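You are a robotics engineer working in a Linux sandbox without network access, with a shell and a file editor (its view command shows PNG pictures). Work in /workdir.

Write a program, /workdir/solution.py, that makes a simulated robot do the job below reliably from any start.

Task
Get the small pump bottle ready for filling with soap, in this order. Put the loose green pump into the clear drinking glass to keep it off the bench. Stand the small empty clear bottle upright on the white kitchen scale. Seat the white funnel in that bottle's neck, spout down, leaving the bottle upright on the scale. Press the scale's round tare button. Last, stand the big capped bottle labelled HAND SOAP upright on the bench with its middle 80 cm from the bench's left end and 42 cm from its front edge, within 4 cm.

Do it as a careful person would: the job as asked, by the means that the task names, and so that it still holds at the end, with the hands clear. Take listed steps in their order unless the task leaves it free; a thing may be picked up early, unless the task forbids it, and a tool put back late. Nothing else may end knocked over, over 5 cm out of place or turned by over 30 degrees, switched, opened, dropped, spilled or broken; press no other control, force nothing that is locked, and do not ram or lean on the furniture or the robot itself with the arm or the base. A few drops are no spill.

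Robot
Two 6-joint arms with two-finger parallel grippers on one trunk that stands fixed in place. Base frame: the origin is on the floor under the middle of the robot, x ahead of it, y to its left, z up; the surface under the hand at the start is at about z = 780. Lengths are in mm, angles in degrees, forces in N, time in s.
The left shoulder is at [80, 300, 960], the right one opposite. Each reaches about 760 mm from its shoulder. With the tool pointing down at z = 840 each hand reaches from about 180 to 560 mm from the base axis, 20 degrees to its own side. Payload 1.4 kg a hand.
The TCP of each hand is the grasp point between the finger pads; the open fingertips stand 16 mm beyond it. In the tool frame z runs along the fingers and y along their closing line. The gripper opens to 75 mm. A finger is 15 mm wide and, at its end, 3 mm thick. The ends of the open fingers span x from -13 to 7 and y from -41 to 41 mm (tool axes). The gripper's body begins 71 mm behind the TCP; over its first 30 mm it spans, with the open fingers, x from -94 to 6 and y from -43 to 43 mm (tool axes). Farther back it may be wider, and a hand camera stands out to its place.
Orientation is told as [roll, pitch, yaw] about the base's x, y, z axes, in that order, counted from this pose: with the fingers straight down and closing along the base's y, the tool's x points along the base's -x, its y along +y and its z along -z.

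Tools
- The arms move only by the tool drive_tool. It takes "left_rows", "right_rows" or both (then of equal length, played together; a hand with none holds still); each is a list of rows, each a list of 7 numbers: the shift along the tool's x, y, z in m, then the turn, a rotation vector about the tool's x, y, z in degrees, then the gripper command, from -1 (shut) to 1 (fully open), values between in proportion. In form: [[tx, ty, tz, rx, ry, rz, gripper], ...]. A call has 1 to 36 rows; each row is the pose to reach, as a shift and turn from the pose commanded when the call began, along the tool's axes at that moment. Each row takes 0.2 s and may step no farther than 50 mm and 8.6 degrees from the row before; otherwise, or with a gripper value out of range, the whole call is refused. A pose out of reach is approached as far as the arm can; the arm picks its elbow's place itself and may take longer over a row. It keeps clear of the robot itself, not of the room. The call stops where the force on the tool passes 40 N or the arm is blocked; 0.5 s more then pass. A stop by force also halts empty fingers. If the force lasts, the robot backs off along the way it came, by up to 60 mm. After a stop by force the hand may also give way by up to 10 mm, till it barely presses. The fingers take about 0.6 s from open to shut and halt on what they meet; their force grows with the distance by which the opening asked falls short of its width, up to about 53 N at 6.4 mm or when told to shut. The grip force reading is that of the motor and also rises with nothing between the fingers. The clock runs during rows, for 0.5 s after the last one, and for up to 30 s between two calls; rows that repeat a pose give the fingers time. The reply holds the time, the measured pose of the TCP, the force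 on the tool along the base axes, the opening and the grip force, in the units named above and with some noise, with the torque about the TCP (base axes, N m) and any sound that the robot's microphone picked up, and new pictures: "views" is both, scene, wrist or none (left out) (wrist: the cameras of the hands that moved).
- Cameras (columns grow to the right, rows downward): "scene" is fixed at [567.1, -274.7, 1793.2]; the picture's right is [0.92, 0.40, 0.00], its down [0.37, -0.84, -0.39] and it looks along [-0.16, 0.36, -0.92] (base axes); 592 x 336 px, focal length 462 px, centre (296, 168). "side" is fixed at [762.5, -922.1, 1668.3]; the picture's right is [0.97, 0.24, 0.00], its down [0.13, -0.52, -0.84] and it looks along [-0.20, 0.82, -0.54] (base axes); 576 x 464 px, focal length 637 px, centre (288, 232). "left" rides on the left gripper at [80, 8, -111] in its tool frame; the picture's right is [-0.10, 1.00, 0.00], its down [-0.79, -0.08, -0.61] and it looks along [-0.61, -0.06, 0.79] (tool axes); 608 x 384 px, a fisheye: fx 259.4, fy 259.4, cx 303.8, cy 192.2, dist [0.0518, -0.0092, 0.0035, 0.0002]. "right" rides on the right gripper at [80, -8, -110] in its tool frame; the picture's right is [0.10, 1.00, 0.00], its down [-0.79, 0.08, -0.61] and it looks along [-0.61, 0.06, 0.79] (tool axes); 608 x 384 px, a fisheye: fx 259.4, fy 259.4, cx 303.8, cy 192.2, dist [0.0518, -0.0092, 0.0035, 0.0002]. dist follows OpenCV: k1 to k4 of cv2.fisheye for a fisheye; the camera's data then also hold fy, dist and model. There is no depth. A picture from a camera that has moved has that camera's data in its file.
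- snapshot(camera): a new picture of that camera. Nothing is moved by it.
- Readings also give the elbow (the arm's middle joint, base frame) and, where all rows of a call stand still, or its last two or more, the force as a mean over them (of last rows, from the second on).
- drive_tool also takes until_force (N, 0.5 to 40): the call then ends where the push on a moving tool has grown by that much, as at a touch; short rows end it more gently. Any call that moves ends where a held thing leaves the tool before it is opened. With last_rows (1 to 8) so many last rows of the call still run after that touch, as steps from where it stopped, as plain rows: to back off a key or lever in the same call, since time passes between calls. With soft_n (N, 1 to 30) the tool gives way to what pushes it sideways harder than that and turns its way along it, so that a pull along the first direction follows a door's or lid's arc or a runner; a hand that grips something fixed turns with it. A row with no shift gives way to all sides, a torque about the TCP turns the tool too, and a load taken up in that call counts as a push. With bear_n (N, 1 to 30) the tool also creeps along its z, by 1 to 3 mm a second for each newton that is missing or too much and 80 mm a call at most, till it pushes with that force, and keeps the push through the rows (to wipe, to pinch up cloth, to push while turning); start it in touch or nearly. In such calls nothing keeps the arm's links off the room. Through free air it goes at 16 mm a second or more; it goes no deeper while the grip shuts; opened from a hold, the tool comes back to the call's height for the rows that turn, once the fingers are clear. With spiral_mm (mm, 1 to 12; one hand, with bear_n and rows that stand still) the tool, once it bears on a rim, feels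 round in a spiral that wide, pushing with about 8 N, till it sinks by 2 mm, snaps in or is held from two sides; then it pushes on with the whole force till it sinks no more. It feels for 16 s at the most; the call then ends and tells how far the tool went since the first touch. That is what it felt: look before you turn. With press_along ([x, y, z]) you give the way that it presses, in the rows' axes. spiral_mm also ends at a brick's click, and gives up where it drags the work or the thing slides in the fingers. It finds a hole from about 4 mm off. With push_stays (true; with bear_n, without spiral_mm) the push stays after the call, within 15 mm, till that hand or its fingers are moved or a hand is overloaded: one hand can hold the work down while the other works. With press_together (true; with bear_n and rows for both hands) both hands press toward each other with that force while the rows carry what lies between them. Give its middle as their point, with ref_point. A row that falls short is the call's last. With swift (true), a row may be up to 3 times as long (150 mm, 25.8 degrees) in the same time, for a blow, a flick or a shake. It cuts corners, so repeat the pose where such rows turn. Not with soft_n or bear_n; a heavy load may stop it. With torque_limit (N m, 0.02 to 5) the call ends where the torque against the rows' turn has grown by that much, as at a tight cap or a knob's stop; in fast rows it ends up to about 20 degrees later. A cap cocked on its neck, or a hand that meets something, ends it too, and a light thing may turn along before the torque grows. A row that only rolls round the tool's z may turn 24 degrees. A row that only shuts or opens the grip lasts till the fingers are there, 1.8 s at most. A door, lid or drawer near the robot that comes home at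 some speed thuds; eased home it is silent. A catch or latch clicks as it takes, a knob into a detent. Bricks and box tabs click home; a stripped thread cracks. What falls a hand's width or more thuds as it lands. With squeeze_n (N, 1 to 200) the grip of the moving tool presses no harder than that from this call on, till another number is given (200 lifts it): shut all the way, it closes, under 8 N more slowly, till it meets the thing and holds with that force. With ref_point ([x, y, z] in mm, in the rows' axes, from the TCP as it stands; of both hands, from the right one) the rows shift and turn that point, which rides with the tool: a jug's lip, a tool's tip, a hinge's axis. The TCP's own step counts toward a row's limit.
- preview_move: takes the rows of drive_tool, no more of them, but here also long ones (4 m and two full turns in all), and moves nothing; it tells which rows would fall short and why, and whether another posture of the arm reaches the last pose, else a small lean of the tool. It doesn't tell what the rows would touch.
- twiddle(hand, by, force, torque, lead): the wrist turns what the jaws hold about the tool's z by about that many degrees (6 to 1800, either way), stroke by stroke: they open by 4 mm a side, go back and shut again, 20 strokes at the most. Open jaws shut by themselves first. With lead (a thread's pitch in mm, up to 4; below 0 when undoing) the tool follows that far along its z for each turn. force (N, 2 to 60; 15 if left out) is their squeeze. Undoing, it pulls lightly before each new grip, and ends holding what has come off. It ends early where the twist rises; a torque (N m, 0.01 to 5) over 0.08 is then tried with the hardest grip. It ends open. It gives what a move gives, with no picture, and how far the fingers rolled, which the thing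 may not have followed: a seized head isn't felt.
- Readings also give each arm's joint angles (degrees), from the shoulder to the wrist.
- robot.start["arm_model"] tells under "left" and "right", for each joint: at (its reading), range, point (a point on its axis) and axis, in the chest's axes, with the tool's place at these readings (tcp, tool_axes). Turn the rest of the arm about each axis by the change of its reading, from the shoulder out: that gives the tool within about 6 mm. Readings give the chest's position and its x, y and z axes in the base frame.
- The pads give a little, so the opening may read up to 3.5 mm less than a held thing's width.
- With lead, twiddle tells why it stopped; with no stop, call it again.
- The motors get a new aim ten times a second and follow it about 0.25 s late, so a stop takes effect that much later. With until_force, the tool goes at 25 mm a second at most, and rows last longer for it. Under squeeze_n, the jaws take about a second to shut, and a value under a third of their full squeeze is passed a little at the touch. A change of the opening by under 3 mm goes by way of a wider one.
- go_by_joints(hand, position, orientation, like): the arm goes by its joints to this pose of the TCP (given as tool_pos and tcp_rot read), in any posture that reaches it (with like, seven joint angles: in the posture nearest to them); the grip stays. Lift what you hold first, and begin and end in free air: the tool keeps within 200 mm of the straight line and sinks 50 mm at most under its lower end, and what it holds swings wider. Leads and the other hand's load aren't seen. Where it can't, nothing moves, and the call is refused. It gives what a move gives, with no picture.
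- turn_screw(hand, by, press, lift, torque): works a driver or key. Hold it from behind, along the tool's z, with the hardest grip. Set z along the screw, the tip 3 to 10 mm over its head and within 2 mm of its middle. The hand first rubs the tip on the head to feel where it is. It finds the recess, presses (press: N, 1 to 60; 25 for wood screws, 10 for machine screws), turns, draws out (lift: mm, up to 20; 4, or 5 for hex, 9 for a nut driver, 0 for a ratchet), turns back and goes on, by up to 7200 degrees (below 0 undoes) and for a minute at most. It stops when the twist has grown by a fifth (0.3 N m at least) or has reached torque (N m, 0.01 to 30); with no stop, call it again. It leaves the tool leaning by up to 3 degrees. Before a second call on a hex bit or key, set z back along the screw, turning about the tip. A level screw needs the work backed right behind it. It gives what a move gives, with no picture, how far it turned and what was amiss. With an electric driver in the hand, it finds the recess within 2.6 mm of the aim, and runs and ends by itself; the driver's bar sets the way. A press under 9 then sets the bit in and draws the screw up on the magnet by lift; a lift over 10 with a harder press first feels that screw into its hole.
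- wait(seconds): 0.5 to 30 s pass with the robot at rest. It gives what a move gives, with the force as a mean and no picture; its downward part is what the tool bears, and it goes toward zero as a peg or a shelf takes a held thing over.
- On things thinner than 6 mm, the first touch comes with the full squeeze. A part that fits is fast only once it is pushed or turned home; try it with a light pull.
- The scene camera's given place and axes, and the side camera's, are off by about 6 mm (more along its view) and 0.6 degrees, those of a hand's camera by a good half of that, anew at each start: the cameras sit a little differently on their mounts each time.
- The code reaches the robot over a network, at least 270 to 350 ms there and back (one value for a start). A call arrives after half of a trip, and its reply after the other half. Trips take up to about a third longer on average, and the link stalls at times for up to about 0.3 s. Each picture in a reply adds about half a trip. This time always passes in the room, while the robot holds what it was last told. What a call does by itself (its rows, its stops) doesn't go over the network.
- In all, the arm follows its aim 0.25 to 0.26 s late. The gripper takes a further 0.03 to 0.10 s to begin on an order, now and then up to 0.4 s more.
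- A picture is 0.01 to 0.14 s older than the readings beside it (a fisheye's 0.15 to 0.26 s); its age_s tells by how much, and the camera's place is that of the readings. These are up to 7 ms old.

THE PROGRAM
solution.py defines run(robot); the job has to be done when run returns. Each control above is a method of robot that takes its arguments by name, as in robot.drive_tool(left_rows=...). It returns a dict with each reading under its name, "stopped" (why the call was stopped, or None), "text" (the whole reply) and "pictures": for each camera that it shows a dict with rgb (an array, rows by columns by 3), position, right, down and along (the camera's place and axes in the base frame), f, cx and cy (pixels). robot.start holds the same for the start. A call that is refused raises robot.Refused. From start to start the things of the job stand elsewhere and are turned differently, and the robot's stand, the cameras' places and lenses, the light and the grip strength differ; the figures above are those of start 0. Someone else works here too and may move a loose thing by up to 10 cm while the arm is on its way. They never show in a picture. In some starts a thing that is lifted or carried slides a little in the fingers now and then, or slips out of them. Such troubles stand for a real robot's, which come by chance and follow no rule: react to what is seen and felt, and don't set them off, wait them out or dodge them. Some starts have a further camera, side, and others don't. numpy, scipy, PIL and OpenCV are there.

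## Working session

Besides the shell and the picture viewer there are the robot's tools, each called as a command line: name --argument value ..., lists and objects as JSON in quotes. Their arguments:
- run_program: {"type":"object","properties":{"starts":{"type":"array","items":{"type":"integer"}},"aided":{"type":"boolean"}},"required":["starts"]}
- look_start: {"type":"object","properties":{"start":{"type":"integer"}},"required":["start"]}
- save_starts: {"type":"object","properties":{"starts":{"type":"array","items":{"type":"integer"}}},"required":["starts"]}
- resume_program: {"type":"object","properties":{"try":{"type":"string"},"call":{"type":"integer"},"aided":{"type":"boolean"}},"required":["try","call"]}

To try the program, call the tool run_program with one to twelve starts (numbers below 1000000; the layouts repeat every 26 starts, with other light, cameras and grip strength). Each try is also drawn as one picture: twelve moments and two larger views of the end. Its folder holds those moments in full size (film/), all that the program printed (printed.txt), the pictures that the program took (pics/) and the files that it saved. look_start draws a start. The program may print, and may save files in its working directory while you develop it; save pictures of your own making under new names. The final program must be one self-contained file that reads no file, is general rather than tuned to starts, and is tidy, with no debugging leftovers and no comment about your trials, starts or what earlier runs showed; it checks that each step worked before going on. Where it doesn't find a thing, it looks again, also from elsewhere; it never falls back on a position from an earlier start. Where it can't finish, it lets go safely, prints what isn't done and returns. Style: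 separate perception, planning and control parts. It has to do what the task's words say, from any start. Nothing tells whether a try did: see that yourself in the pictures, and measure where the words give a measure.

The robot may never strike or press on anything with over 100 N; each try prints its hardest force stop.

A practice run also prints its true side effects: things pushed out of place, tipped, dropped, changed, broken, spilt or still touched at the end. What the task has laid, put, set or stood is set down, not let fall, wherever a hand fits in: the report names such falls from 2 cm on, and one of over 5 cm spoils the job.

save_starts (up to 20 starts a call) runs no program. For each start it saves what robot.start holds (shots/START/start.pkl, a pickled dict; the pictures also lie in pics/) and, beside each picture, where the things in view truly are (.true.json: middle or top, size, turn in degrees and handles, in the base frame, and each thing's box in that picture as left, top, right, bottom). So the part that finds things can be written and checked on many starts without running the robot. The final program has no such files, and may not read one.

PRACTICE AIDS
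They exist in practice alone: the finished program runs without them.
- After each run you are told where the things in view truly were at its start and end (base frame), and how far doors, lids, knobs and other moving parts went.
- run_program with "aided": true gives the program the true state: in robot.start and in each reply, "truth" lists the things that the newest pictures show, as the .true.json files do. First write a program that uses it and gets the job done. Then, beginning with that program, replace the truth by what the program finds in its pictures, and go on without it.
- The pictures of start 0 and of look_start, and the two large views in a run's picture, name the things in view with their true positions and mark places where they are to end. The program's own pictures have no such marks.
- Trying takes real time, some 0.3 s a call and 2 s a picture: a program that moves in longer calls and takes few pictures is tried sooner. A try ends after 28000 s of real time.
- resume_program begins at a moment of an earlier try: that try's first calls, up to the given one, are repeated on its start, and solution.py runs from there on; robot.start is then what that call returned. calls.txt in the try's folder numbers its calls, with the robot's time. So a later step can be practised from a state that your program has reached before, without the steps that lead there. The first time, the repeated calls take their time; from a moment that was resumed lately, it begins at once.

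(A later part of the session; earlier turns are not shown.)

```bash
cd /workdir; cat src/e_finder.py src/f_planning.py
```

```text
def ramp(values, low, high):
    return np.clip((values - low) / (high - low), 0, 1).astype(np.float32)


class Finder:
    """Searches one picture for things whose place is not known."""

    WORK_AREA = (50.0, -800.0), (920.0, 800.0)

    def __init__(self, world, picture):
        self.world, self.picture = world, picture
        camera = world.camera(picture)
        self.eye, self.back = camera[:3, 3], inverse(camera)
        busy = cv2.GaussianBlur(length(picture.grey_curve), (0, 0), 1.2)
        light, warmth, green = (cv2.GaussianBlur(image, (0, 0), 1.0)
                                for image in (np.log(picture.grey + 12), picture.warmth, picture.greenness))
        bench = self.pixels(lattice(spaced(350, 750, 12), spaced(-350, 350, 12), [BENCH_HEIGHT]))
        bench = bench[picture.shows(bench)]
        usual = [np.median(picture.sample(image, bench) if len(bench) > 50 else image)
                 for image in (light, warmth, green, busy)]
        light, warmth, green, busy = light - usual[0], warmth - usual[1], green - usual[2], busy - usual[3]
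        grey = ramp(-warmth, 0.01, 0.045) * ramp(-green, -0.15, -0.1) * ramp(light, -1.3, -0.9)
        self.tints = {"grey": grey, "white": grey * ramp(light, -0.1, 0.3), "greenish": ramp(green, 0.08, 0.18),
                      "green": ramp(green, 0.25, 0.55), "busy": ramp(busy, 0.004, 0.03),
                      "wood": ramp(warmth, -0.075, -0.04) * ramp(-warmth, -0.3, -0.2) * ramp(light, -1.3, -0.9)}
        self.tints.update({"not " + name: 1 - tint for name, tint in self.tints.items()})

    def pixels(self, points):
        return self.picture.project(place(self.back, points))

    def rate(self, name, look, rest, spots):
        """How much the picture looks like the thing resting so at each of the spots."""
        picture, scores = self.picture, np.ones(len(spots))
        for tint, points in look.patches:
            alive = scores > 0.15
            pixels = self.pixels(spots[alive, None] + place(rest, points))
            values = picture.sample(self.tints[tint], pixels, cv2.INTER_LINEAR)
            scores[alive] *= np.where(picture.shows(pixels), values, 0.4).mean(axis=1)
        scores[scores < 0.15] = 0
        alive = np.flatnonzero(scores)
        tiles = (spots[alive] // (0.15 * (self.eye[2] - BENCH_HEIGHT))) @ (1000, 1, 0)
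        for tile in np.unique(tiles):
            group = alive[tiles == tile]
            pose = shift(spots[group].mean(axis=0)) @ rest
            eye = place(inverse(pose), self.eye)
            outline = SHAPES[name].outline(eye)
            pixels, normals = picture.trace(outline, self.back @ pose)
            keep = np.unique(pixels // max(2, np.ptp(pixels, axis=0).max() / 25), axis=0, return_index=True)[1]
            keep = keep[~SHAPES[name].hides(outline.points[keep], eye)]
            pixels = self.pixels(place(rest, outline.points[keep])[:, None] + spots[group])
            edges = soft(picture.responses(outline.cues[keep], pixels, normals[keep, None]), 0.05)
            scores[group] = np.sqrt(scores[group]) * np.where(picture.shows(pixels), edges, 0.25).mean(axis=0)
        return scores

    def bench_spots(self, step):
        """A grid over the work area, as far as that is known to be bench."""
        (x0, y0), (x1, y1) = self.WORK_AREA
        spots = lattice(spaced(x0, x1, step), spaced(y0, y1, step), [BENCH_HEIGHT])
        if "front" in self.world.things:
            spots = spots[place(inverse(self.world.pose("front")), spots)[:, 0] > 0]
        return spots[length(spots[:, :2]) < x1]

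    def find(self, name, look, near=None, within=np.inf):
        """The likeliest distinct poses of a thing on the bench with their scores, best first."""
        spots = self.bench_spots(look.grid)
        if near is not None:
            spots = spots[length(spots[:, :2] - near[:2]) < within]
        tint, points = look.patches[0]
        pixels = self.pixels(spots[:, None] + place(look.rest, points))
        first = self.picture.sample(self.tints[tint], pixels, cv2.INTER_LINEAR) * self.picture.shows(pixels)
        return self.best(name, look, spots[first.mean(axis=1) > 0.3], look.turns)

    def find_front(self):
        return self.best("front", LOOKS["front"], spaced(0, 450, 4)[:, None] * X + BENCH_HEIGHT * Z, LOOKS["front"].turns)

    def find_end(self):
        """Where the front edge meets the bench's left end."""
        front = self.world.pose("front")
        return self.best("end", LOOKS["end"], place(front, spaced(200, 1400, 2)[:, None] * Y), [bearing(front[:3, 0])])

    def best(self, name, look, spots, turns):
        scores = np.array([self.rate(name, look, turn(angle * Z) @ look.rest, spots) for angle in turns])
        found = []
        while len(found) < 4 and scores.any():
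            which, spot = np.unravel_index(scores.argmax(), scores.shape)
            found.append(self.refine(name, look, turns[which], spots[spot]))
            scores[:, length(spots - spots[spot]) < 25] = 0
        return sorted(found, key=lambda result: -result[0])

    def refine(self, name, look, angle, spot):
        steps = np.linspace(-look.grid, look.grid, 7)
        spots = spot + lattice(steps, steps, [0])
        results = []
        for extra in np.linspace(-0.5, 0.5, 5) * (look.turns[1] - look.turns[0]) if len(look.turns) > 1 else [0]:
            rest = turn((angle + extra) * Z) @ look.rest
            scores = self.rate(name, look, rest, spots)
            results.append((scores.max(), shift(spots[scores.argmax()]) @ rest))
        return max(results, key=lambda result: result[0])

    def map_clutter(self):
        """Marks the columns on the bench that show no wood from their foot up, and nothing ruled out."""
        clutter = self.world.clutter
        spots, heights = clutter.spots(), np.arange(0, 200, 20)
        pixels = self.pixels(spots[:, None] + heights[:, None] * Z)
        filled = self.picture.shows(pixels) & (self.picture.sample(self.tints["wood"], pixels, cv2.INTER_LINEAR) < 0.5)
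        filled[place(inverse(self.world.pose("front")), spots)[:, 0] < 20] = False
        tops = ndimage.grey_opening(20.0 * filled.cumprod(axis=1).sum(axis=1).reshape(clutter.CELLS), 3)
        clutter.heights = ndimage.grey_dilation(np.where(tops > 0, BENCH_HEIGHT + tops, 0), 5)

    def rule_out(self, name):
        """Keeps a known thing from being taken for another."""
        pose = self.back @ self.world.pose(name)
        for solid in self.world.things[name].shape.solids:
            self.picture.cover(place(pose, solid.surface), 1)
# ======================================================================================
# Planning
# ======================================================================================

STAND = Shape([Block((-100, -448, 800), (158, 448, 852)), Block((-70, -45, 852), (30, 45, 1600))])
HOVER = 75.0
OPENINGS = {"pump": 50.0, "bottle": FULL_OPENING, "funnel": FULL_OPENING, "soap": FULL_OPENING}
SOAP_FROM_LEFT, SOAP_FROM_FRONT = 800.0, 420.0
FUNNEL_DEPTH = 35.0
FINGER_CORNER = np.array([6.0, 0.0, FINGER_TIP])


@dataclass
class Option:
    """A tool pose for one hand, with the pose that it gives the held thing."""
    cost: float
    hand: str
    tool: np.ndarray
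    thing: np.ndarray = None


def cheapest(options, extra_cost):
    """The option that costs least once its dearly reckoned extra cost is added, or None."""
    best = Option(np.inf, None, None)
    for option in sorted(options, key=lambda option: option.cost):
        if option.cost >= best.cost:
            break
        option.cost += extra_cost(option)
        best = min(best, option, key=lambda option: option.cost)
    return best if best.hand else None


def backed(tool, distance):
    return tool @ shift(-distance * Z)


def raised(pose, height):
    return shift(height * Z) @ pose


def straight(first, last, step=12.0):
    """Poses along a straight line that turn evenly from the first to the last."""
    change = as_six(inverse(first) @ last)
    count = int(max(length(change[:3]), 3 * length(change[3:])) / step) + 1
    return [first @ nudge(change * share) for share in np.linspace(0, 1, count + 1)[1:]]


class Planner:
    """Chooses hands, poses and routes that are within reach and clear of everything."""

    JOINT_MARGIN = 3.0

    def __init__(self, world):
        self.world = world

    # ---- reach and room

    def within_limits(self, angles):
        return np.clip(angles, Chain.LOW + self.JOINT_MARGIN, Chain.HIGH - self.JOINT_MARGIN)

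    def line(self, hand, last, first=None):
        first = self.world.tool(hand) if first is None else first
        return [self.within_limits(self.world.angles_for(hand, pose)) for pose in straight(first, last)]

    def gaps(self, hand, angles, opening=None, ignore=()):
        """The gaps from the arm, and from what it holds, to each obstacle."""
        world, held = self.world, self.world.held(hand)
        bodies = {"arm": np.vstack(world.pieces(hand, angles, opening))}
        if held:
            bodies["load"] = place(world.tool(hand, angles) @ world.grip(held), SHAPES[held].surface())
        gaps = {}
        for body, points in bodies.items():
            points = points[length(points - world.chains[hand].base) > 170]
            gaps[body, "stand"] = STAND.distance(points).min()
            gaps[body, "bench"] = points[:, 2].min() - BENCH_HEIGHT
            gaps[body, "clutter"] = world.clutter.gap(points)
            for name, thing in world.things.items():
                if thing.shape.solids and not thing.hand and name not in ignore:
                    local = place(inverse(world.pose(name)), points)
                    distances = length(local)
                    gaps[body, name] = thing.shape.distance(local[distances < distances.min() + 160]).min()
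        return gaps

    def strain(self, hand, tools, opening=None, target=None, ignore=()):
        """The cost of taking tool poses: grows near joint ends and obstacles, infinite if impossible."""
        postures = [self.world.angles_for(hand, tool) for tool in tools]
        slack = min(self.world.chains[hand].slack(angles) for angles in postures)
        if slack < self.JOINT_MARGIN:
            return np.inf
        costs = {}
        for angles in postures:
            for (body, obstacle), gap in self.gaps(hand, angles, opening, ignore).items():
                if body == "load":
                    continue
                if obstacle == "clutter":
                    cost = 3.0 * (gap < 0)
                elif obstacle in (target, "bench"):
                    cost = np.inf if gap < 0 else 0
                else:
                    cost = np.inf if gap < 2 else 8 * max(0, 1 - gap / 35) ** 2
                costs[obstacle] = max(cost, costs.get(obstacle, 0))
        return sum(costs.values()) + 4 * max(0, 1 - slack / 20) ** 2

    def route(self, hand, goal):
        """Joint angles that lead to the goal's, as low as is clear; a held thing goes in straight lines."""
        world = self.world
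        first, last = world.tool(hand), world.tool(hand, goal)
        ends = [(pose[:3, 3], self.gaps(hand, angles)) for pose, angles in ((first, world.angles[hand]), (last, goal))]
        low, high = sorted((first[2, 3], last[2, 3]))
        routes = []
        for level in [low] + [high + extra for extra in (0, 30, 60, 100, 150, 200, 260)]:
            up, over = (raised(pose, max(0, level - pose[2, 3])) for pose in (first, last))
            path = self.line(hand, up)
            if world.held(hand):
                path += self.line(hand, over, up)
            else:
                path += list(spaced(path[-1], self.within_limits(world.angles_for(hand, over)), 4))
            path += self.line(hand, last, over)
            lack = 0.0
            for angles in path:
                position = world.tool(hand, angles)[:3, 3]
                for key, gap in self.gaps(hand, angles).items():
                    wanted = 12 if key in (("load", "bench"), ("load", "scale")) else 30
                    wanted = min([wanted] + [gaps[key] - 2 + 0.2 * length(position - end) for end, gaps in ends])
                    lack = max(lack, min(wanted - gap, 5) if key[1] == "clutter" else wanted - gap)
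            routes.append((lack, level, path))
            if lack == 0:
                break
        return min(routes, key=lambda route: route[:2])[2]

    @staticmethod
    def parked(hand):
        return np.array([85.0 if hand == "left" else -85.0, -35.0, 105.0, 70.0, 0.0, 0.0])

    # ---- looking

    def view(self, hand, point, distance, swing=0.0):
        """A pose from which the hand's camera sees a point past the fingers, swung round it if it can be."""
        straight_on = bearing(point - self.world.chains[hand].base)
        options = []
        for extra, tilt, scale in itertools.product(range(-90, 91, 15), range(0, 71, 10), (0.8, 1, 1.25, 1.6, 2)):
            tool = pointing(straight_on + swing + extra, tilt)
            sight = CAMERA_PLACE + scale * distance * unit(np.array([-0.27, 0, 1]))
            options.append(Option(abs(extra) / 25 + abs(tilt - 20) / 25 + 3 * abs(np.log(scale)), hand,
                                  shift(point) @ tool @ shift(-sight)))
        return cheapest(options, lambda option: self.strain(hand, [option.tool, raised(option.tool, -25)]))

    # ---- grasping

    def grasp_poses(self, name, pose, hand):
        """Tool poses that would hold a thing, each with a cost."""
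        if name == "pump":
            toward_head = bearing(pose[:3, 2])
            for tilt in range(-30, 31, 10):
                tool = shift(pose[:3, 3]) @ pointing(toward_head, tilt)
                lowest = place(tool, FINGER)[:, 2].min()
                yield abs(tilt + 10) / 20, raised(tool, BENCH_HEIGHT + 4 - lowest)
            return
        height, depth = {"bottle": (72, 0), "funnel": (FUNNEL_TOP - 2, 2), "soap": (SOAP_TOP - 8, 5)}[name]
        straight_on = bearing(pose[:3, 3] - self.world.chains[hand].base)
        for extra, tilt in itertools.product(range(-90, 91, 15), range(10, 106, 5)):
            tool = shift(place(pose, height * Z)) @ pointing(straight_on + extra, tilt)
            yield abs(extra) / 60 + abs(tilt - 35) / 20, tool @ shift((3, 0, -depth))

    def grasp(self, name):
        """The best grasp from which the thing can also be set down where it belongs."""
        pose, onward = self.world.pose(name), {}

        def cost(option):
            strain = self.strain(option.hand, [option.tool, backed(option.tool, HOVER), raised(option.tool, 20)],
                                 OPENINGS[name], name)
            if strain == np.inf:
                return strain
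            grip = inverse(option.tool) @ pose
            key = (option.hand, *np.round(grip[[0, 2], 2] * 20))
            if key not in onward:
                onward[key] = self.release(name, option.hand, grip)
            return strain + onward[key].cost if onward[key] else np.inf

        return cheapest([Option(base, hand, tool, pose) for hand in HANDS
                         for base, tool in self.grasp_poses(name, pose, hand)], cost)

    # ---- setting down

    def soap_goal(self):
        front = self.world.pose("front")
        left_end = place(inverse(front), self.world.position("end"))[1]
        return place(front, (SOAP_FROM_FRONT, left_end - SOAP_FROM_LEFT, 0))

    def goal_frame(self, name):
        """The level frame at the place where a thing belongs."""
        world = self.world
        return shift({"pump": lambda: world.position("glass", GLASS_FLOOR * Z),
                      "bottle": lambda: world.position("scale", PAN),
                      "funnel": lambda: world.position("bottle", BOTTLE_TOP * Z) - FUNNEL_DEPTH * Z,
                      "soap": self.soap_goal}[name]())

    @staticmethod
    def drop_height(name):
        """From how high above its goal a thing is lowered straight down."""
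        return {"pump": GLASS_TOP - GLASS_FLOOR + 20, "funnel": FUNNEL_DEPTH + 16}.get(name, 18)

    def release(self, name, hand, grip):
        """The best tool pose that has a thing, held so, where it belongs."""
        goal = self.goal_frame(name)
        straight_on = bearing(goal[:3, 3] - self.world.chains[hand].base)
        # The thing's turn about its own axis that has the fingers closing along y.
        square = turn((90 - bearing(grip[1, :3])) * Z)
        options = []
        for extra in range(-120, 121, 15):
            facing = goal @ turn((straight_on + extra) * Z)
            if name == "pump":
                rests = [(abs(slant - 30) / 10, facing @ shift(-26 * X) @ turn(slant * Y) @ shift(-PUMP_TIP * Z))
                         for slant in (10, 20, 30)]
            else:
                nearer = {"bottle": (0, 20, 35), "funnel": (0,), "soap": (0, 10, 20)}[name]
                rests = [(way / 8, shift(place(turn(straight_on * Z), -way * X)) @ facing) for way in nearer]
            options += [Option(base + abs(extra) / 60, hand, rest @ square @ inverse(grip), rest @ square)
                        for base, rest in rests]
        return cheapest(options, lambda option: self.strain(
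            hand, [option.tool, raised(option.tool, self.drop_height(name)), backed(option.tool, HOVER)],
            OPENINGS[name], "glass" if name == "pump" else None, [name]))

    def press(self):
        """The best pose that has the corner of the shut fingers on the tare button."""
        button = self.world.position("scale", BUTTON)
        options = [Option(abs(extra) / 60 + abs(tilt - 30) / 20, hand,
                          shift(button) @ pointing(bearing(button - self.world.chains[hand].base) + extra, tilt)
                          @ shift(-FINGER_CORNER))
                   for hand in HANDS for extra in range(-105, 106, 15) for tilt in range(20, 46, 5)]
        return cheapest(options, lambda option: self.strain(
            option.hand, [option.tool, raised(option.tool, 50)], 0.0, "scale"))
```

```bash
cd /workdir; cat src/g_control.py src/h_job.py; cat dev/build.py dev/hook.py dev/show.py dev/dbg.py dev/common.py dev/ed.py dev/x1.py; ls runs; ls runs/008_start4
```

```text
# ======================================================================================
# Control
# ======================================================================================


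class Arm:
    """Drives one arm along joint paths, leading its soft joints by what their friction holds back."""

    FRICTION = np.array([0.3, 0.8, 0.8, 0.45, 0.3, 0.3])
    SAG = np.array([0.0, 0.1, 0.1, 0.0, 0.0, 0.0])
    CLOSE_ENOUGH = np.array([0.06, 0.08, 0.1, 0.15, 0.15, 0.3])
    ROWS_PER_CALL = 36

    def __init__(self, robot, world, hand):
        self.robot, self.world, self.hand, self.chain = robot, world, hand, world.chains[hand]
        self.commanded = self.chain.tool(world.angles[hand])
        self.opening, self.reply = FULL_OPENING, robot.start
        self.sense = np.zeros(6)
        self.centre = self.SAG.copy()

    def send(self, poses, **options):
        """Commands one row for each pose; tells whether the arm went through all of them."""
        for first in range(0, len(poses), self.ROWS_PER_CALL):
            part = poses[first:first + self.ROWS_PER_CALL]
            rows = [np.r_[as_six(inverse(self.commanded) @ pose) / np.repeat((1000, 1), 3),
                          2 * self.opening / FULL_OPENING - 1].tolist() for pose in part]
            self.reply = self.robot.drive_tool(**{self.hand + "_rows": rows}, **options)
            self.world.read(self.reply)
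            self.commanded = part[-1]
            if self.reply["stopped"] or "out of reach" in self.reply["text"]:
                self.commanded = self.chain.tool(self.world.angles[self.hand])
                return False
        return True

    def follow(self, path, step, **options):
        """Goes along joint angles, easing in and out, by about step mm a row at the fastest."""
        path = np.vstack([self.world.angles[self.hand], *path])
        tools = [self.chain.tool(angles) for angles in path]
        changes = np.array([as_six(inverse(a) @ b) for a, b in itertools.pairwise(tools)])
        travel = np.r_[0, np.cumsum(np.maximum(length(changes[:, :3]), 5.5 * length(changes[:, 3:])))]
        count = int(travel[-1] / step) + 3
        paces = np.minimum(3, np.minimum(np.arange(count), np.arange(count)[::-1]) + 1)
        marks = travel[-1] * np.cumsum(paces) / paces.sum()
        rows = np.stack([np.interp(marks, travel, column) for column in path.T], axis=1)
        poses, previous = [], path[0]
        for angles in rows:
            self.sense = np.clip(self.sense + (angles - previous) / (0.5 * self.CLOSE_ENOUGH), -1, 1)
            pose = self.chain.tool(angles + self.centre + self.sense * self.FRICTION)
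            poses += self.small_steps(poses[-1] if poses else self.commanded, pose)
            previous = angles
        return self.send(poses + poses[-1:], **options)

    @staticmethod
    def small_steps(first, last):
        change = as_six(inverse(first) @ last)
        count = int(max(length(change[:3]) / 48, length(change[3:]) / 8.2)) + 1
        return [first @ nudge(change * share) for share in np.linspace(0, 1, count + 1)[1:]]

    def learn(self, wanted):
        """Takes what the joints missed in free air into the lead that they get."""
        self.centre = np.clip(self.centre + wanted - self.world.angles[self.hand], -2.5, 2.5)

    def grip(self, opening, **options):
        self.opening = opening
        self.send([self.commanded] * 2, **options)
# ======================================================================================
# The job
# ======================================================================================


class Trouble(Exception):
    """A step did not work out."""


class Job:
    SQUEEZE = {"pump": 30, "bottle": 15, "funnel": 12, "soap": 200}

    def __init__(self, robot):
        self.robot = robot
        self.world = World(robot.start)
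        self.tracker, self.planner = Tracker(self.world), Planner(self.world)
        self.arms = {hand: Arm(robot, self.world, hand) for hand in HANDS}

    def picture(self, camera):
        return self.tracker.prepare(camera, self.robot.snapshot(camera=camera)["pictures"][camera])

    def look(self, camera):
        return self.tracker.observe(self.picture(camera))

    def travel(self, hand, angles):
        arm = self.arms[hand]
        arm.centre = arm.SAG.copy()
        if not arm.follow(self.planner.route(hand, angles), 20 if self.world.held(hand) else 40):
            raise Trouble("the arm was stopped on its way")
        arm.learn(angles)

    def go(self, hand, tool):
        self.park(HANDS[hand == "left"])
        self.travel(hand, self.planner.within_limits(self.world.angles_for(hand, tool)))

    def park(self, hand):
        if abs(self.world.angles[hand] - self.planner.parked(hand)).max() > 5:
            self.travel(hand, self.planner.parked(hand))

    def move(self, hand, tool, step=10, within=np.inf):
        arm = self.arms[hand]
        for _ in range(5):
            path = self.planner.line(hand, tool)
            if not arm.follow(path, step):
                raise Trouble("the arm was stopped on its way")
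            arm.learn(path[-1])
            if length(self.world.tool(hand)[:3, 3] - self.world.tool(hand, path[-1])[:3, 3]) < within:
                break

    def settle(self, name, pose, spread):
        self.world.put(name, pose, {"pump": [spread, spread, 1, 4, 4, 8], "bottle": [spread, spread, 0.3, 0.2, 0.2, 40],
                                    "front": [spread, spread, 0.3, 0.05, 0.05, 1.5]}.get(name, [spread, spread, 0.3, 0.15, 0.15, 2]))

    def survey(self):
        world = self.world
        for hand in HANDS:
            self.tracker.prepare(hand, self.robot.start["pictures"][hand])
        for hand in HANDS:
            path = self.planner.line(hand, raised(world.tool(hand), 150))
            self.arms[hand].follow(path + list(spaced(path[-1], self.planner.parked(hand), 4)), 40)
        picture = self.picture("scene")
        shown = picture.open.copy()
        finder = Finder(world, picture)
        for name in ("front", "scale", "soap", "pump", "funnel", "glass", "bottle"):
            found = finder.find_front() if name == "front" else finder.find(name, LOOKS[name])
            self.settle(name, found[0][1], 30)
            finder.rule_out(name)
        finder.map_clutter()
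        picture.open = shown
        self.tracker.observe(picture, near=True)

    def calibrate(self, hand):
        self.go(hand, self.planner.view(hand, self.world.position("scale"), 380).tool)
        self.look(hand)

    def pick(self, name):
        world = self.world
        plan = self.planner.grasp(name)
        hand, arm = plan.hand, self.arms[plan.hand]
        arm.opening = OPENINGS[name]
        self.go(hand, backed(plan.tool, HOVER))
        for distance in (HOVER, 45, 0):
            tool = shift(world.position(name) - plan.thing[:3, 3]) @ plan.tool
            if distance < HOVER:
                self.move(hand, backed(tool, distance), within=1.0)
            world.doubt(name, [1, 1, 0, 0, 0, 1])
            self.look(hand)
        self.move(hand, shift(world.position(name) - plan.thing[:3, 3]) @ plan.tool, within=0.7)
        arm.grip(0, squeeze_n=self.SQUEEZE[name])
        tool = world.tool(hand)
        aside = place(inverse(tool), world.position(name, place(inverse(plan.thing), plan.tool[:3, 3])))[1]
        world.put(name, shift(-aside * tool[:3, 1]) @ world.pose(name), [2, 1, 2, 1.5, 2, 1.5], hand)
        self.look(hand)
        self.move(hand, raised(tool, 22))
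        world.doubt(name, [2, 0.5, 2, 1, 2, 1])
        self.look(hand)
        return hand

    def put_down(self, name, hand):
        world, arm = self.world, self.arms[hand]
        plan = self.planner.release(name, hand, world.grip(name))
        goal = self.planner.goal_frame(name)
        drop = self.planner.drop_height(name)

        def tool(height):
            return raised(self.planner.goal_frame(name) @ inverse(goal) @ plan.thing @ inverse(world.grip(name)), height)

        self.go(hand, tool(drop))
        for height in {"pump": (drop - 30, 10), "funnel": (drop - 8, 20, 8)}.get(name, (8,)):
            world.doubt(name, [1, 0.2, 1, 0.3, 1, 0.3])
            self.look(hand)
            self.move(hand, tool(height), within=1.0)
        self.look(hand)
        arm.follow(self.planner.line(hand, tool(1 if name in ("pump", "funnel") else -3)), 3)
        self.look(hand)
        pose = world.pose(name)
        arm.grip(OPENINGS[name])
        if name in ("pump", "funnel"):
            world.put(name, pose, [5, 5, 5, 5, 5, 5])
        else:
            self.settle(name, shift((*pose[:2, 3], self.planner.goal_frame(name)[2, 3])) @ turn(bearing(pose[:3, 0]) * Z), 3)
        self.look(hand)
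        self.move(hand, backed(world.tool(hand), HOVER))
        self.look(hand)

    def tare(self):
        world = self.world
        plan = self.planner.press()
        hand, arm = plan.hand, self.arms[plan.hand]
        button = world.position("scale", BUTTON)
        self.go(hand, raised(plan.tool, 50))
        arm.opening = 0
        for height in (20, 6, 0, -3, -6, -10, 50):
            self.look(hand)
            tool = raised(shift(world.position("scale", BUTTON) - button) @ plan.tool, height)
            if height > 0:
                self.move(hand, tool, within=1)
            else:
                arm.follow(self.planner.line(hand, tool), 3)
        self.look(hand)
        arm.opening = FULL_OPENING

    def run(self):
        self.survey()
        self.calibrate("left")
        front = self.world.pose("front")
        along = place(inverse(front), self.world.position("scale"))[1]
        self.go("left", self.planner.view("left", place(front, (100, along + 450, 0)), 450).tool)
        picture = self.picture("left")
        self.tracker.observe(picture)
        self.settle("end", Finder(self.world, picture).find_end()[0][1], 30)
        self.tracker.observe(picture, ["end"], near=True)
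        self.calibrate("right")
        for name in ("pump", "bottle", "funnel"):
            self.put_down(name, self.pick(name))
        self.tare()
        self.put_down("soap", self.pick("soap"))
        for hand in HANDS:
            self.park(hand)
        self.look("scene")


def run(robot):
    Job(robot).run()
import glob,sys
def source(extra=()):
    return '\n\n'.join(open(f).read() for f in sorted(glob.glob('/workdir/src/*.py'))+list(extra))
if __name__=='__main__':
    open('/workdir/dev/sol.py','w').write(source())
    if len(sys.argv)>1:
        open('/workdir/solution.py','w').write(source([] if sys.argv[1]=='final' else ['/workdir/dev/'+f for f in sys.argv[1:]]))
# ---- dev hook
import pickle as _pk, traceback as _tb, time as _time, zlib as _z
class _Rec:
    def __init__(s,robot):
        s.r=robot;s.Refused=robot.Refused;s.start=robot.start;s.log=[('start',{},robot.start)];s.out=[];s.truth={};s.looks=[];s.moves=[];s.take(robot.start)
    def take(s,r):
        for t in r.get('truth') or []: s.truth[t['name']]=t
    def say(s,*a): s.out.append('%3d '%(len(s.log)-1)+' '.join(str(x) for x in a))
    def __getattr__(s,n):
        def f(**k):
            r=getattr(s.r,n)(**k);s.log.append((n,k,r));s.take(r)
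            extra=[l for l in r['text'].split('\n') if not l.startswith(('left_','right_','chest','time_s','truth')) and 'joints allow' not in l and n!='snapshot']
            if extra or r['stopped']: s.say('TEXT',r['stopped'],extra)
            return r
        return f
def _trace(rec):
    np.set_printoptions(suppress=True,precision=1,linewidth=220)
    def wrap(cls,name,before=None,after=None):
        if not hasattr(cls,name): return
        old=getattr(cls,name);old=getattr(old,'old',old)
        def new(self,*a,**k):
            b=before(self,*a,**k) if before else None
            r=old(self,*a,**k)
            if after: after(self,b,r,*a,**k)
            return r
        new.old=old;setattr(cls,name,new)
    def ob(self,pic,*a,**k): return self.world.tool(pic.camera)[:3,3] if pic.camera in HANDS else 0
    def oa(self,b,r,pic,*a,**k):
        w=self.world;h=w.held(pic.camera) if pic.camera in HANDS else None
        rec.say('  look',pic.camera,ob(self,pic)-b,' '.join(f'{n[:3]}{v:.2f}' for n,v in r.items()),*(('grip',as_six(w.grip(h))) if h else ()))
        rec.looks.append((len(rec.log)-1,pic.camera,w.camera(pic),{n:w.pose(n) for n in w.things},r,np.packbits(pic.open),{h:w.tool(h) for h in HANDS}))
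    wrap(Tracker,'observe',ob,oa)
    def fa(self,b,r,path,*a,**k):
        w=self.world;h=self.hand;t=w.tool(h)
        rec.say('  move',h,'t',self.reply['time_s'],t[:3,3],'err',t[:3,3]-w.tool(h,path[-1])[:3,3],'F',w.force[h],'w',w.opening[h])
        rec.moves.append((h,b,path[-1],self.chain.solve(self.commanded),w.angles[h],self.sense,w.held(h)))
    wrap(Arm,'follow',lambda self,*a,**k:self.world.angles[self.hand],fa)
    wrap(Arm,'grip',None,lambda self,b,r,*a,**k:rec.say('  grip',a,'w',self.world.opening[self.hand],self.reply[self.hand+'_grasp_force']))
    wrap(Finder,'best',None,lambda self,b,r,name,*a:rec.say('  find',name,self.picture.camera,*[f'{s:.2f}{p[:2,3].round()}' for s,p in r]))
    for n in ('grasp','press'): wrap(Planner,n,None,lambda self,b,r,*a,n=n,**k:rec.say('plan',n,a[:1],r and (r.hand,round(r.cost,1),'tilt',round(180-lean(r.tool)))))
    for n,f in list(vars(Job).items()):
        if callable(f) and n not in('picture','look','travel','go','park','move','settle','__init__','run'):
            wrap(Job,n,lambda self,*a,n=n,**k:rec.say(n.upper(),*[x for x in a if isinstance(x,str)]))
    wrap(Trouble,'__init__',lambda self,*a:rec.say('TROUBLE',*a))
_run=run
def run(robot):
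    rec=_Rec(robot);_trace(rec);t=_time.process_time()
    try: _run(rec)
    except Exception: rec.say(_tb.format_exc());print(_tb.format_exc()[-400:])
    finally:
        open('trace.txt','w').write('\n'.join(rec.out)+'\n')
        open('log.pkl','wb').write(_pk.dumps((rec.log,rec.looks,rec.moves)))
        print(len(rec.log),'calls; cpu %.0f;'%(_time.process_time()-t),[l[:90] for l in rec.out if 'TROUBLE' in l][:6])
from dbg import *
import sys
def loadrun(run): return pickle.load(open(glob.glob(f'/workdir/runs/*{run}')[0]+'/log.pkl','rb'))
def draw(log,look,name=None,size=360):
    i,c,cam,P,sup,op,tools=look;pic=Picture(c,log[i][2]['pictures'][c])
    if name: im=crop(pic,cam,P[name],SHAPES[name],size,1.5)
    else:
        im=pic.rgb.astype(np.uint8);pic.open=np.unpackbits(op)[:pic.open.size].reshape(pic.open.shape)
        for n,p in P.items():
            if n not in SHAPES: continue
            rel=inverse(cam)@p;px,_=pic.trace(SHAPES[n].outline(inverse(rel)[:3,3]),rel);px=px[pic.shows(px)];px=px[np.unique(px//5,axis=0,return_index=True)[1]].round().astype(int);im[px[:,1],px[:,0]]=(255,0,255)
        if c in HANDS: im=im[::-1,::-1].copy()
    cv2.putText(im,str(i),(4,16),0,.55,(255,255,0),1);return im
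if __name__=='__main__':
    ims=[];name=None
    for a in sys.argv[1:]:
        if '_' in a: log,looks,_=loadrun(a)
        elif a.isdigit(): ims.append(draw(log,min(looks[::-1],key=lambda l:abs(l[0]-int(a))),name))
        else: name=None if a=='all' else a
    save('a.png',mosaic(ims,min(len(ims),5 if max(i.shape[1] for i in ims)<400 else 3)))
import sol
from sol import *
from common import *
import time
np.set_printoptions(suppress=True,precision=1,linewidth=220)
NAMES={'scale':'kitchen scale','glass':'tumbler','bottle':'clear bottle','funnel':'small funnel','soap':'soap refill bottle','pump':'green pump'}
def true_poses(T):
    P={}
    for n,k in NAMES.items():
        if k not in T: continue
        t=T[k];c=np.array([*t['centre'][:2],780.])
        if n=='scale':
            P[n]=shift(c)@turn((t['yaw']+90)*Z);P['end']=P[n]@shift((-260,520,0));P['front']=P['end']@shift(-Y*P['end'][1,3]/P['end'][1,1])
        elif n=='pump':
            P[n]=shift(t['centre'])@turn(t['yaw']*Z)@shift(-54*Y)@turn(90*X)@turn(200*Z)
        else: P[n]=shift(c)@turn(t['yaw']*Z)
    return P
def overlay(world,pic,k=2,names=None):
    im=cv2.resize(pic.rgb.astype(np.uint8),None,fx=k,fy=k,interpolation=cv2.INTER_CUBIC)
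    m=cv2.resize(pic.open,None,fx=k,fy=k,interpolation=cv2.INTER_NEAREST)
    im[(m==0)&(cv2.dilate(m,np.ones((3,3)))>0)]=(60,60,255)
    n=len(world.belief.mean);z=np.zeros(n)
    for name,s in Tracker(world).sightings(pic,names or list(world.things),np.zeros((n,n)),z).items():
        for p,a in zip(s.pixels,s.agreement(z)):
            u=((p+.5)*k-.5).round().astype(int);im[u[1]:u[1]+1+(k>2),u[0]:u[0]+1+(k>2)]=(0,255,255) if a>.4 else (255,0,0)
    return im[::-1,::-1].copy() if pic.camera in HANDS else im
def crop(pic,cam,pose,shape,size=400,pad=1.25):
    rel=inverse(cam)@pose;eye=inverse(rel)[:3,3];ol=shape.outline(eye);ol=ol.only(~shape.hides(ol.points,eye));px,_=pic.trace(ol,rel)
    c=(px.max(0)+px.min(0))/2;k=size/(np.ptp(px,axis=0).max()*pad+6)*(-1 if pic.camera in HANDS else 1)
    M=np.array([[k,0,size/2-k*c[0]],[0,k,size/2-k*c[1]]]);im=cv2.warpAffine(pic.rgb.astype(np.uint8),M,(size,size),flags=cv2.INTER_CUBIC)
    for p in px*k+M[:,2]:
        u=p.round().astype(int)
        if 0<=u.min() and u.max()<size: im[u[1]:u[1]+2,u[0]:u[0]+2]=(255,0,255)
    return im
import pickle, json, glob, os, numpy as np, cv2
def load(s):
    st=pickle.load(open(f'/workdir/shots/{s}/start.pkl','rb'))
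    tr={}
    for f in sorted(glob.glob(f'/workdir/shots/{s}/pics/*.true.json')):
        for t in json.load(open(f))['things']:
            key=t['name']
            if key in tr and tr[key].get('centre')!=t.get('centre'): key+='2'
            tr[key]=t
    return st,tr
def save(name,rgb,k=1):
    if k!=1: rgb=cv2.resize(rgb,None,fx=k,fy=k,interpolation=cv2.INTER_CUBIC)
    cv2.imwrite('/workdir/view/'+name,rgb[...,::-1])
def mosaic(ims,cols):
    h=max(i.shape[0] for i in ims); w=max(i.shape[1] for i in ims)
    rows=(len(ims)+cols-1)//cols
    out=np.zeros((rows*h,cols*w,3),np.uint8)
    for n,i in enumerate(ims):
        r,c=divmod(n,cols); out[r*h:r*h+i.shape[0],c*w:c*w+i.shape[1]]=i
    return out
def sub(f,*pairs):
    f='/workdir/src/'+f if not f.startswith('/') else f
    s=open(f).read()
    for a,b in zip(pairs[::2],pairs[1::2]):
        assert s.count(a)==1,(s.count(a),a)
        s=s.replace(a,b)
    open(f,'w').write(s)
def between(f,a,b,new):
    f='/workdir/src/'+f if not f.startswith('/') else f
    s=open(f).read();assert s.count(a)==1,(s.count(a),a);i=s.index(a);j=s.index(b,i+1) if b else len(s)
    open(f,'w').write(s[:i]+new+s[j:])
import pickle
def run(robot):
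    job=Job(robot);w=job.world;out=[]
    for h in ('right',):
        arm=job.arms[h];c=arm.chain
        arm.follow(job.planner.line(h,shift((520,-300,1020))@pointing(0,45)),30)
        q0=c.solve(arm.commanded)
        for j in range(5):
            for d in np.r_[np.arange(0,2.01,.15),np.arange(1.8,-1.3,-.15)]:
                q=q0.copy();q[j]+=d;arm.send([c.tool(q)]*2);out.append((j,q,w.angles[h]))
            q0=q
    pickle.dump(out,open('x.pkl','wb'))
003_start25
004_start0
005_start13
005_start3
005_start8
006_start0
008_start0
008_start4
008_start5
009_start0
calls.txt
film
film.png
log.pkl
pics
printed.txt
solution.py
trace.txt
```

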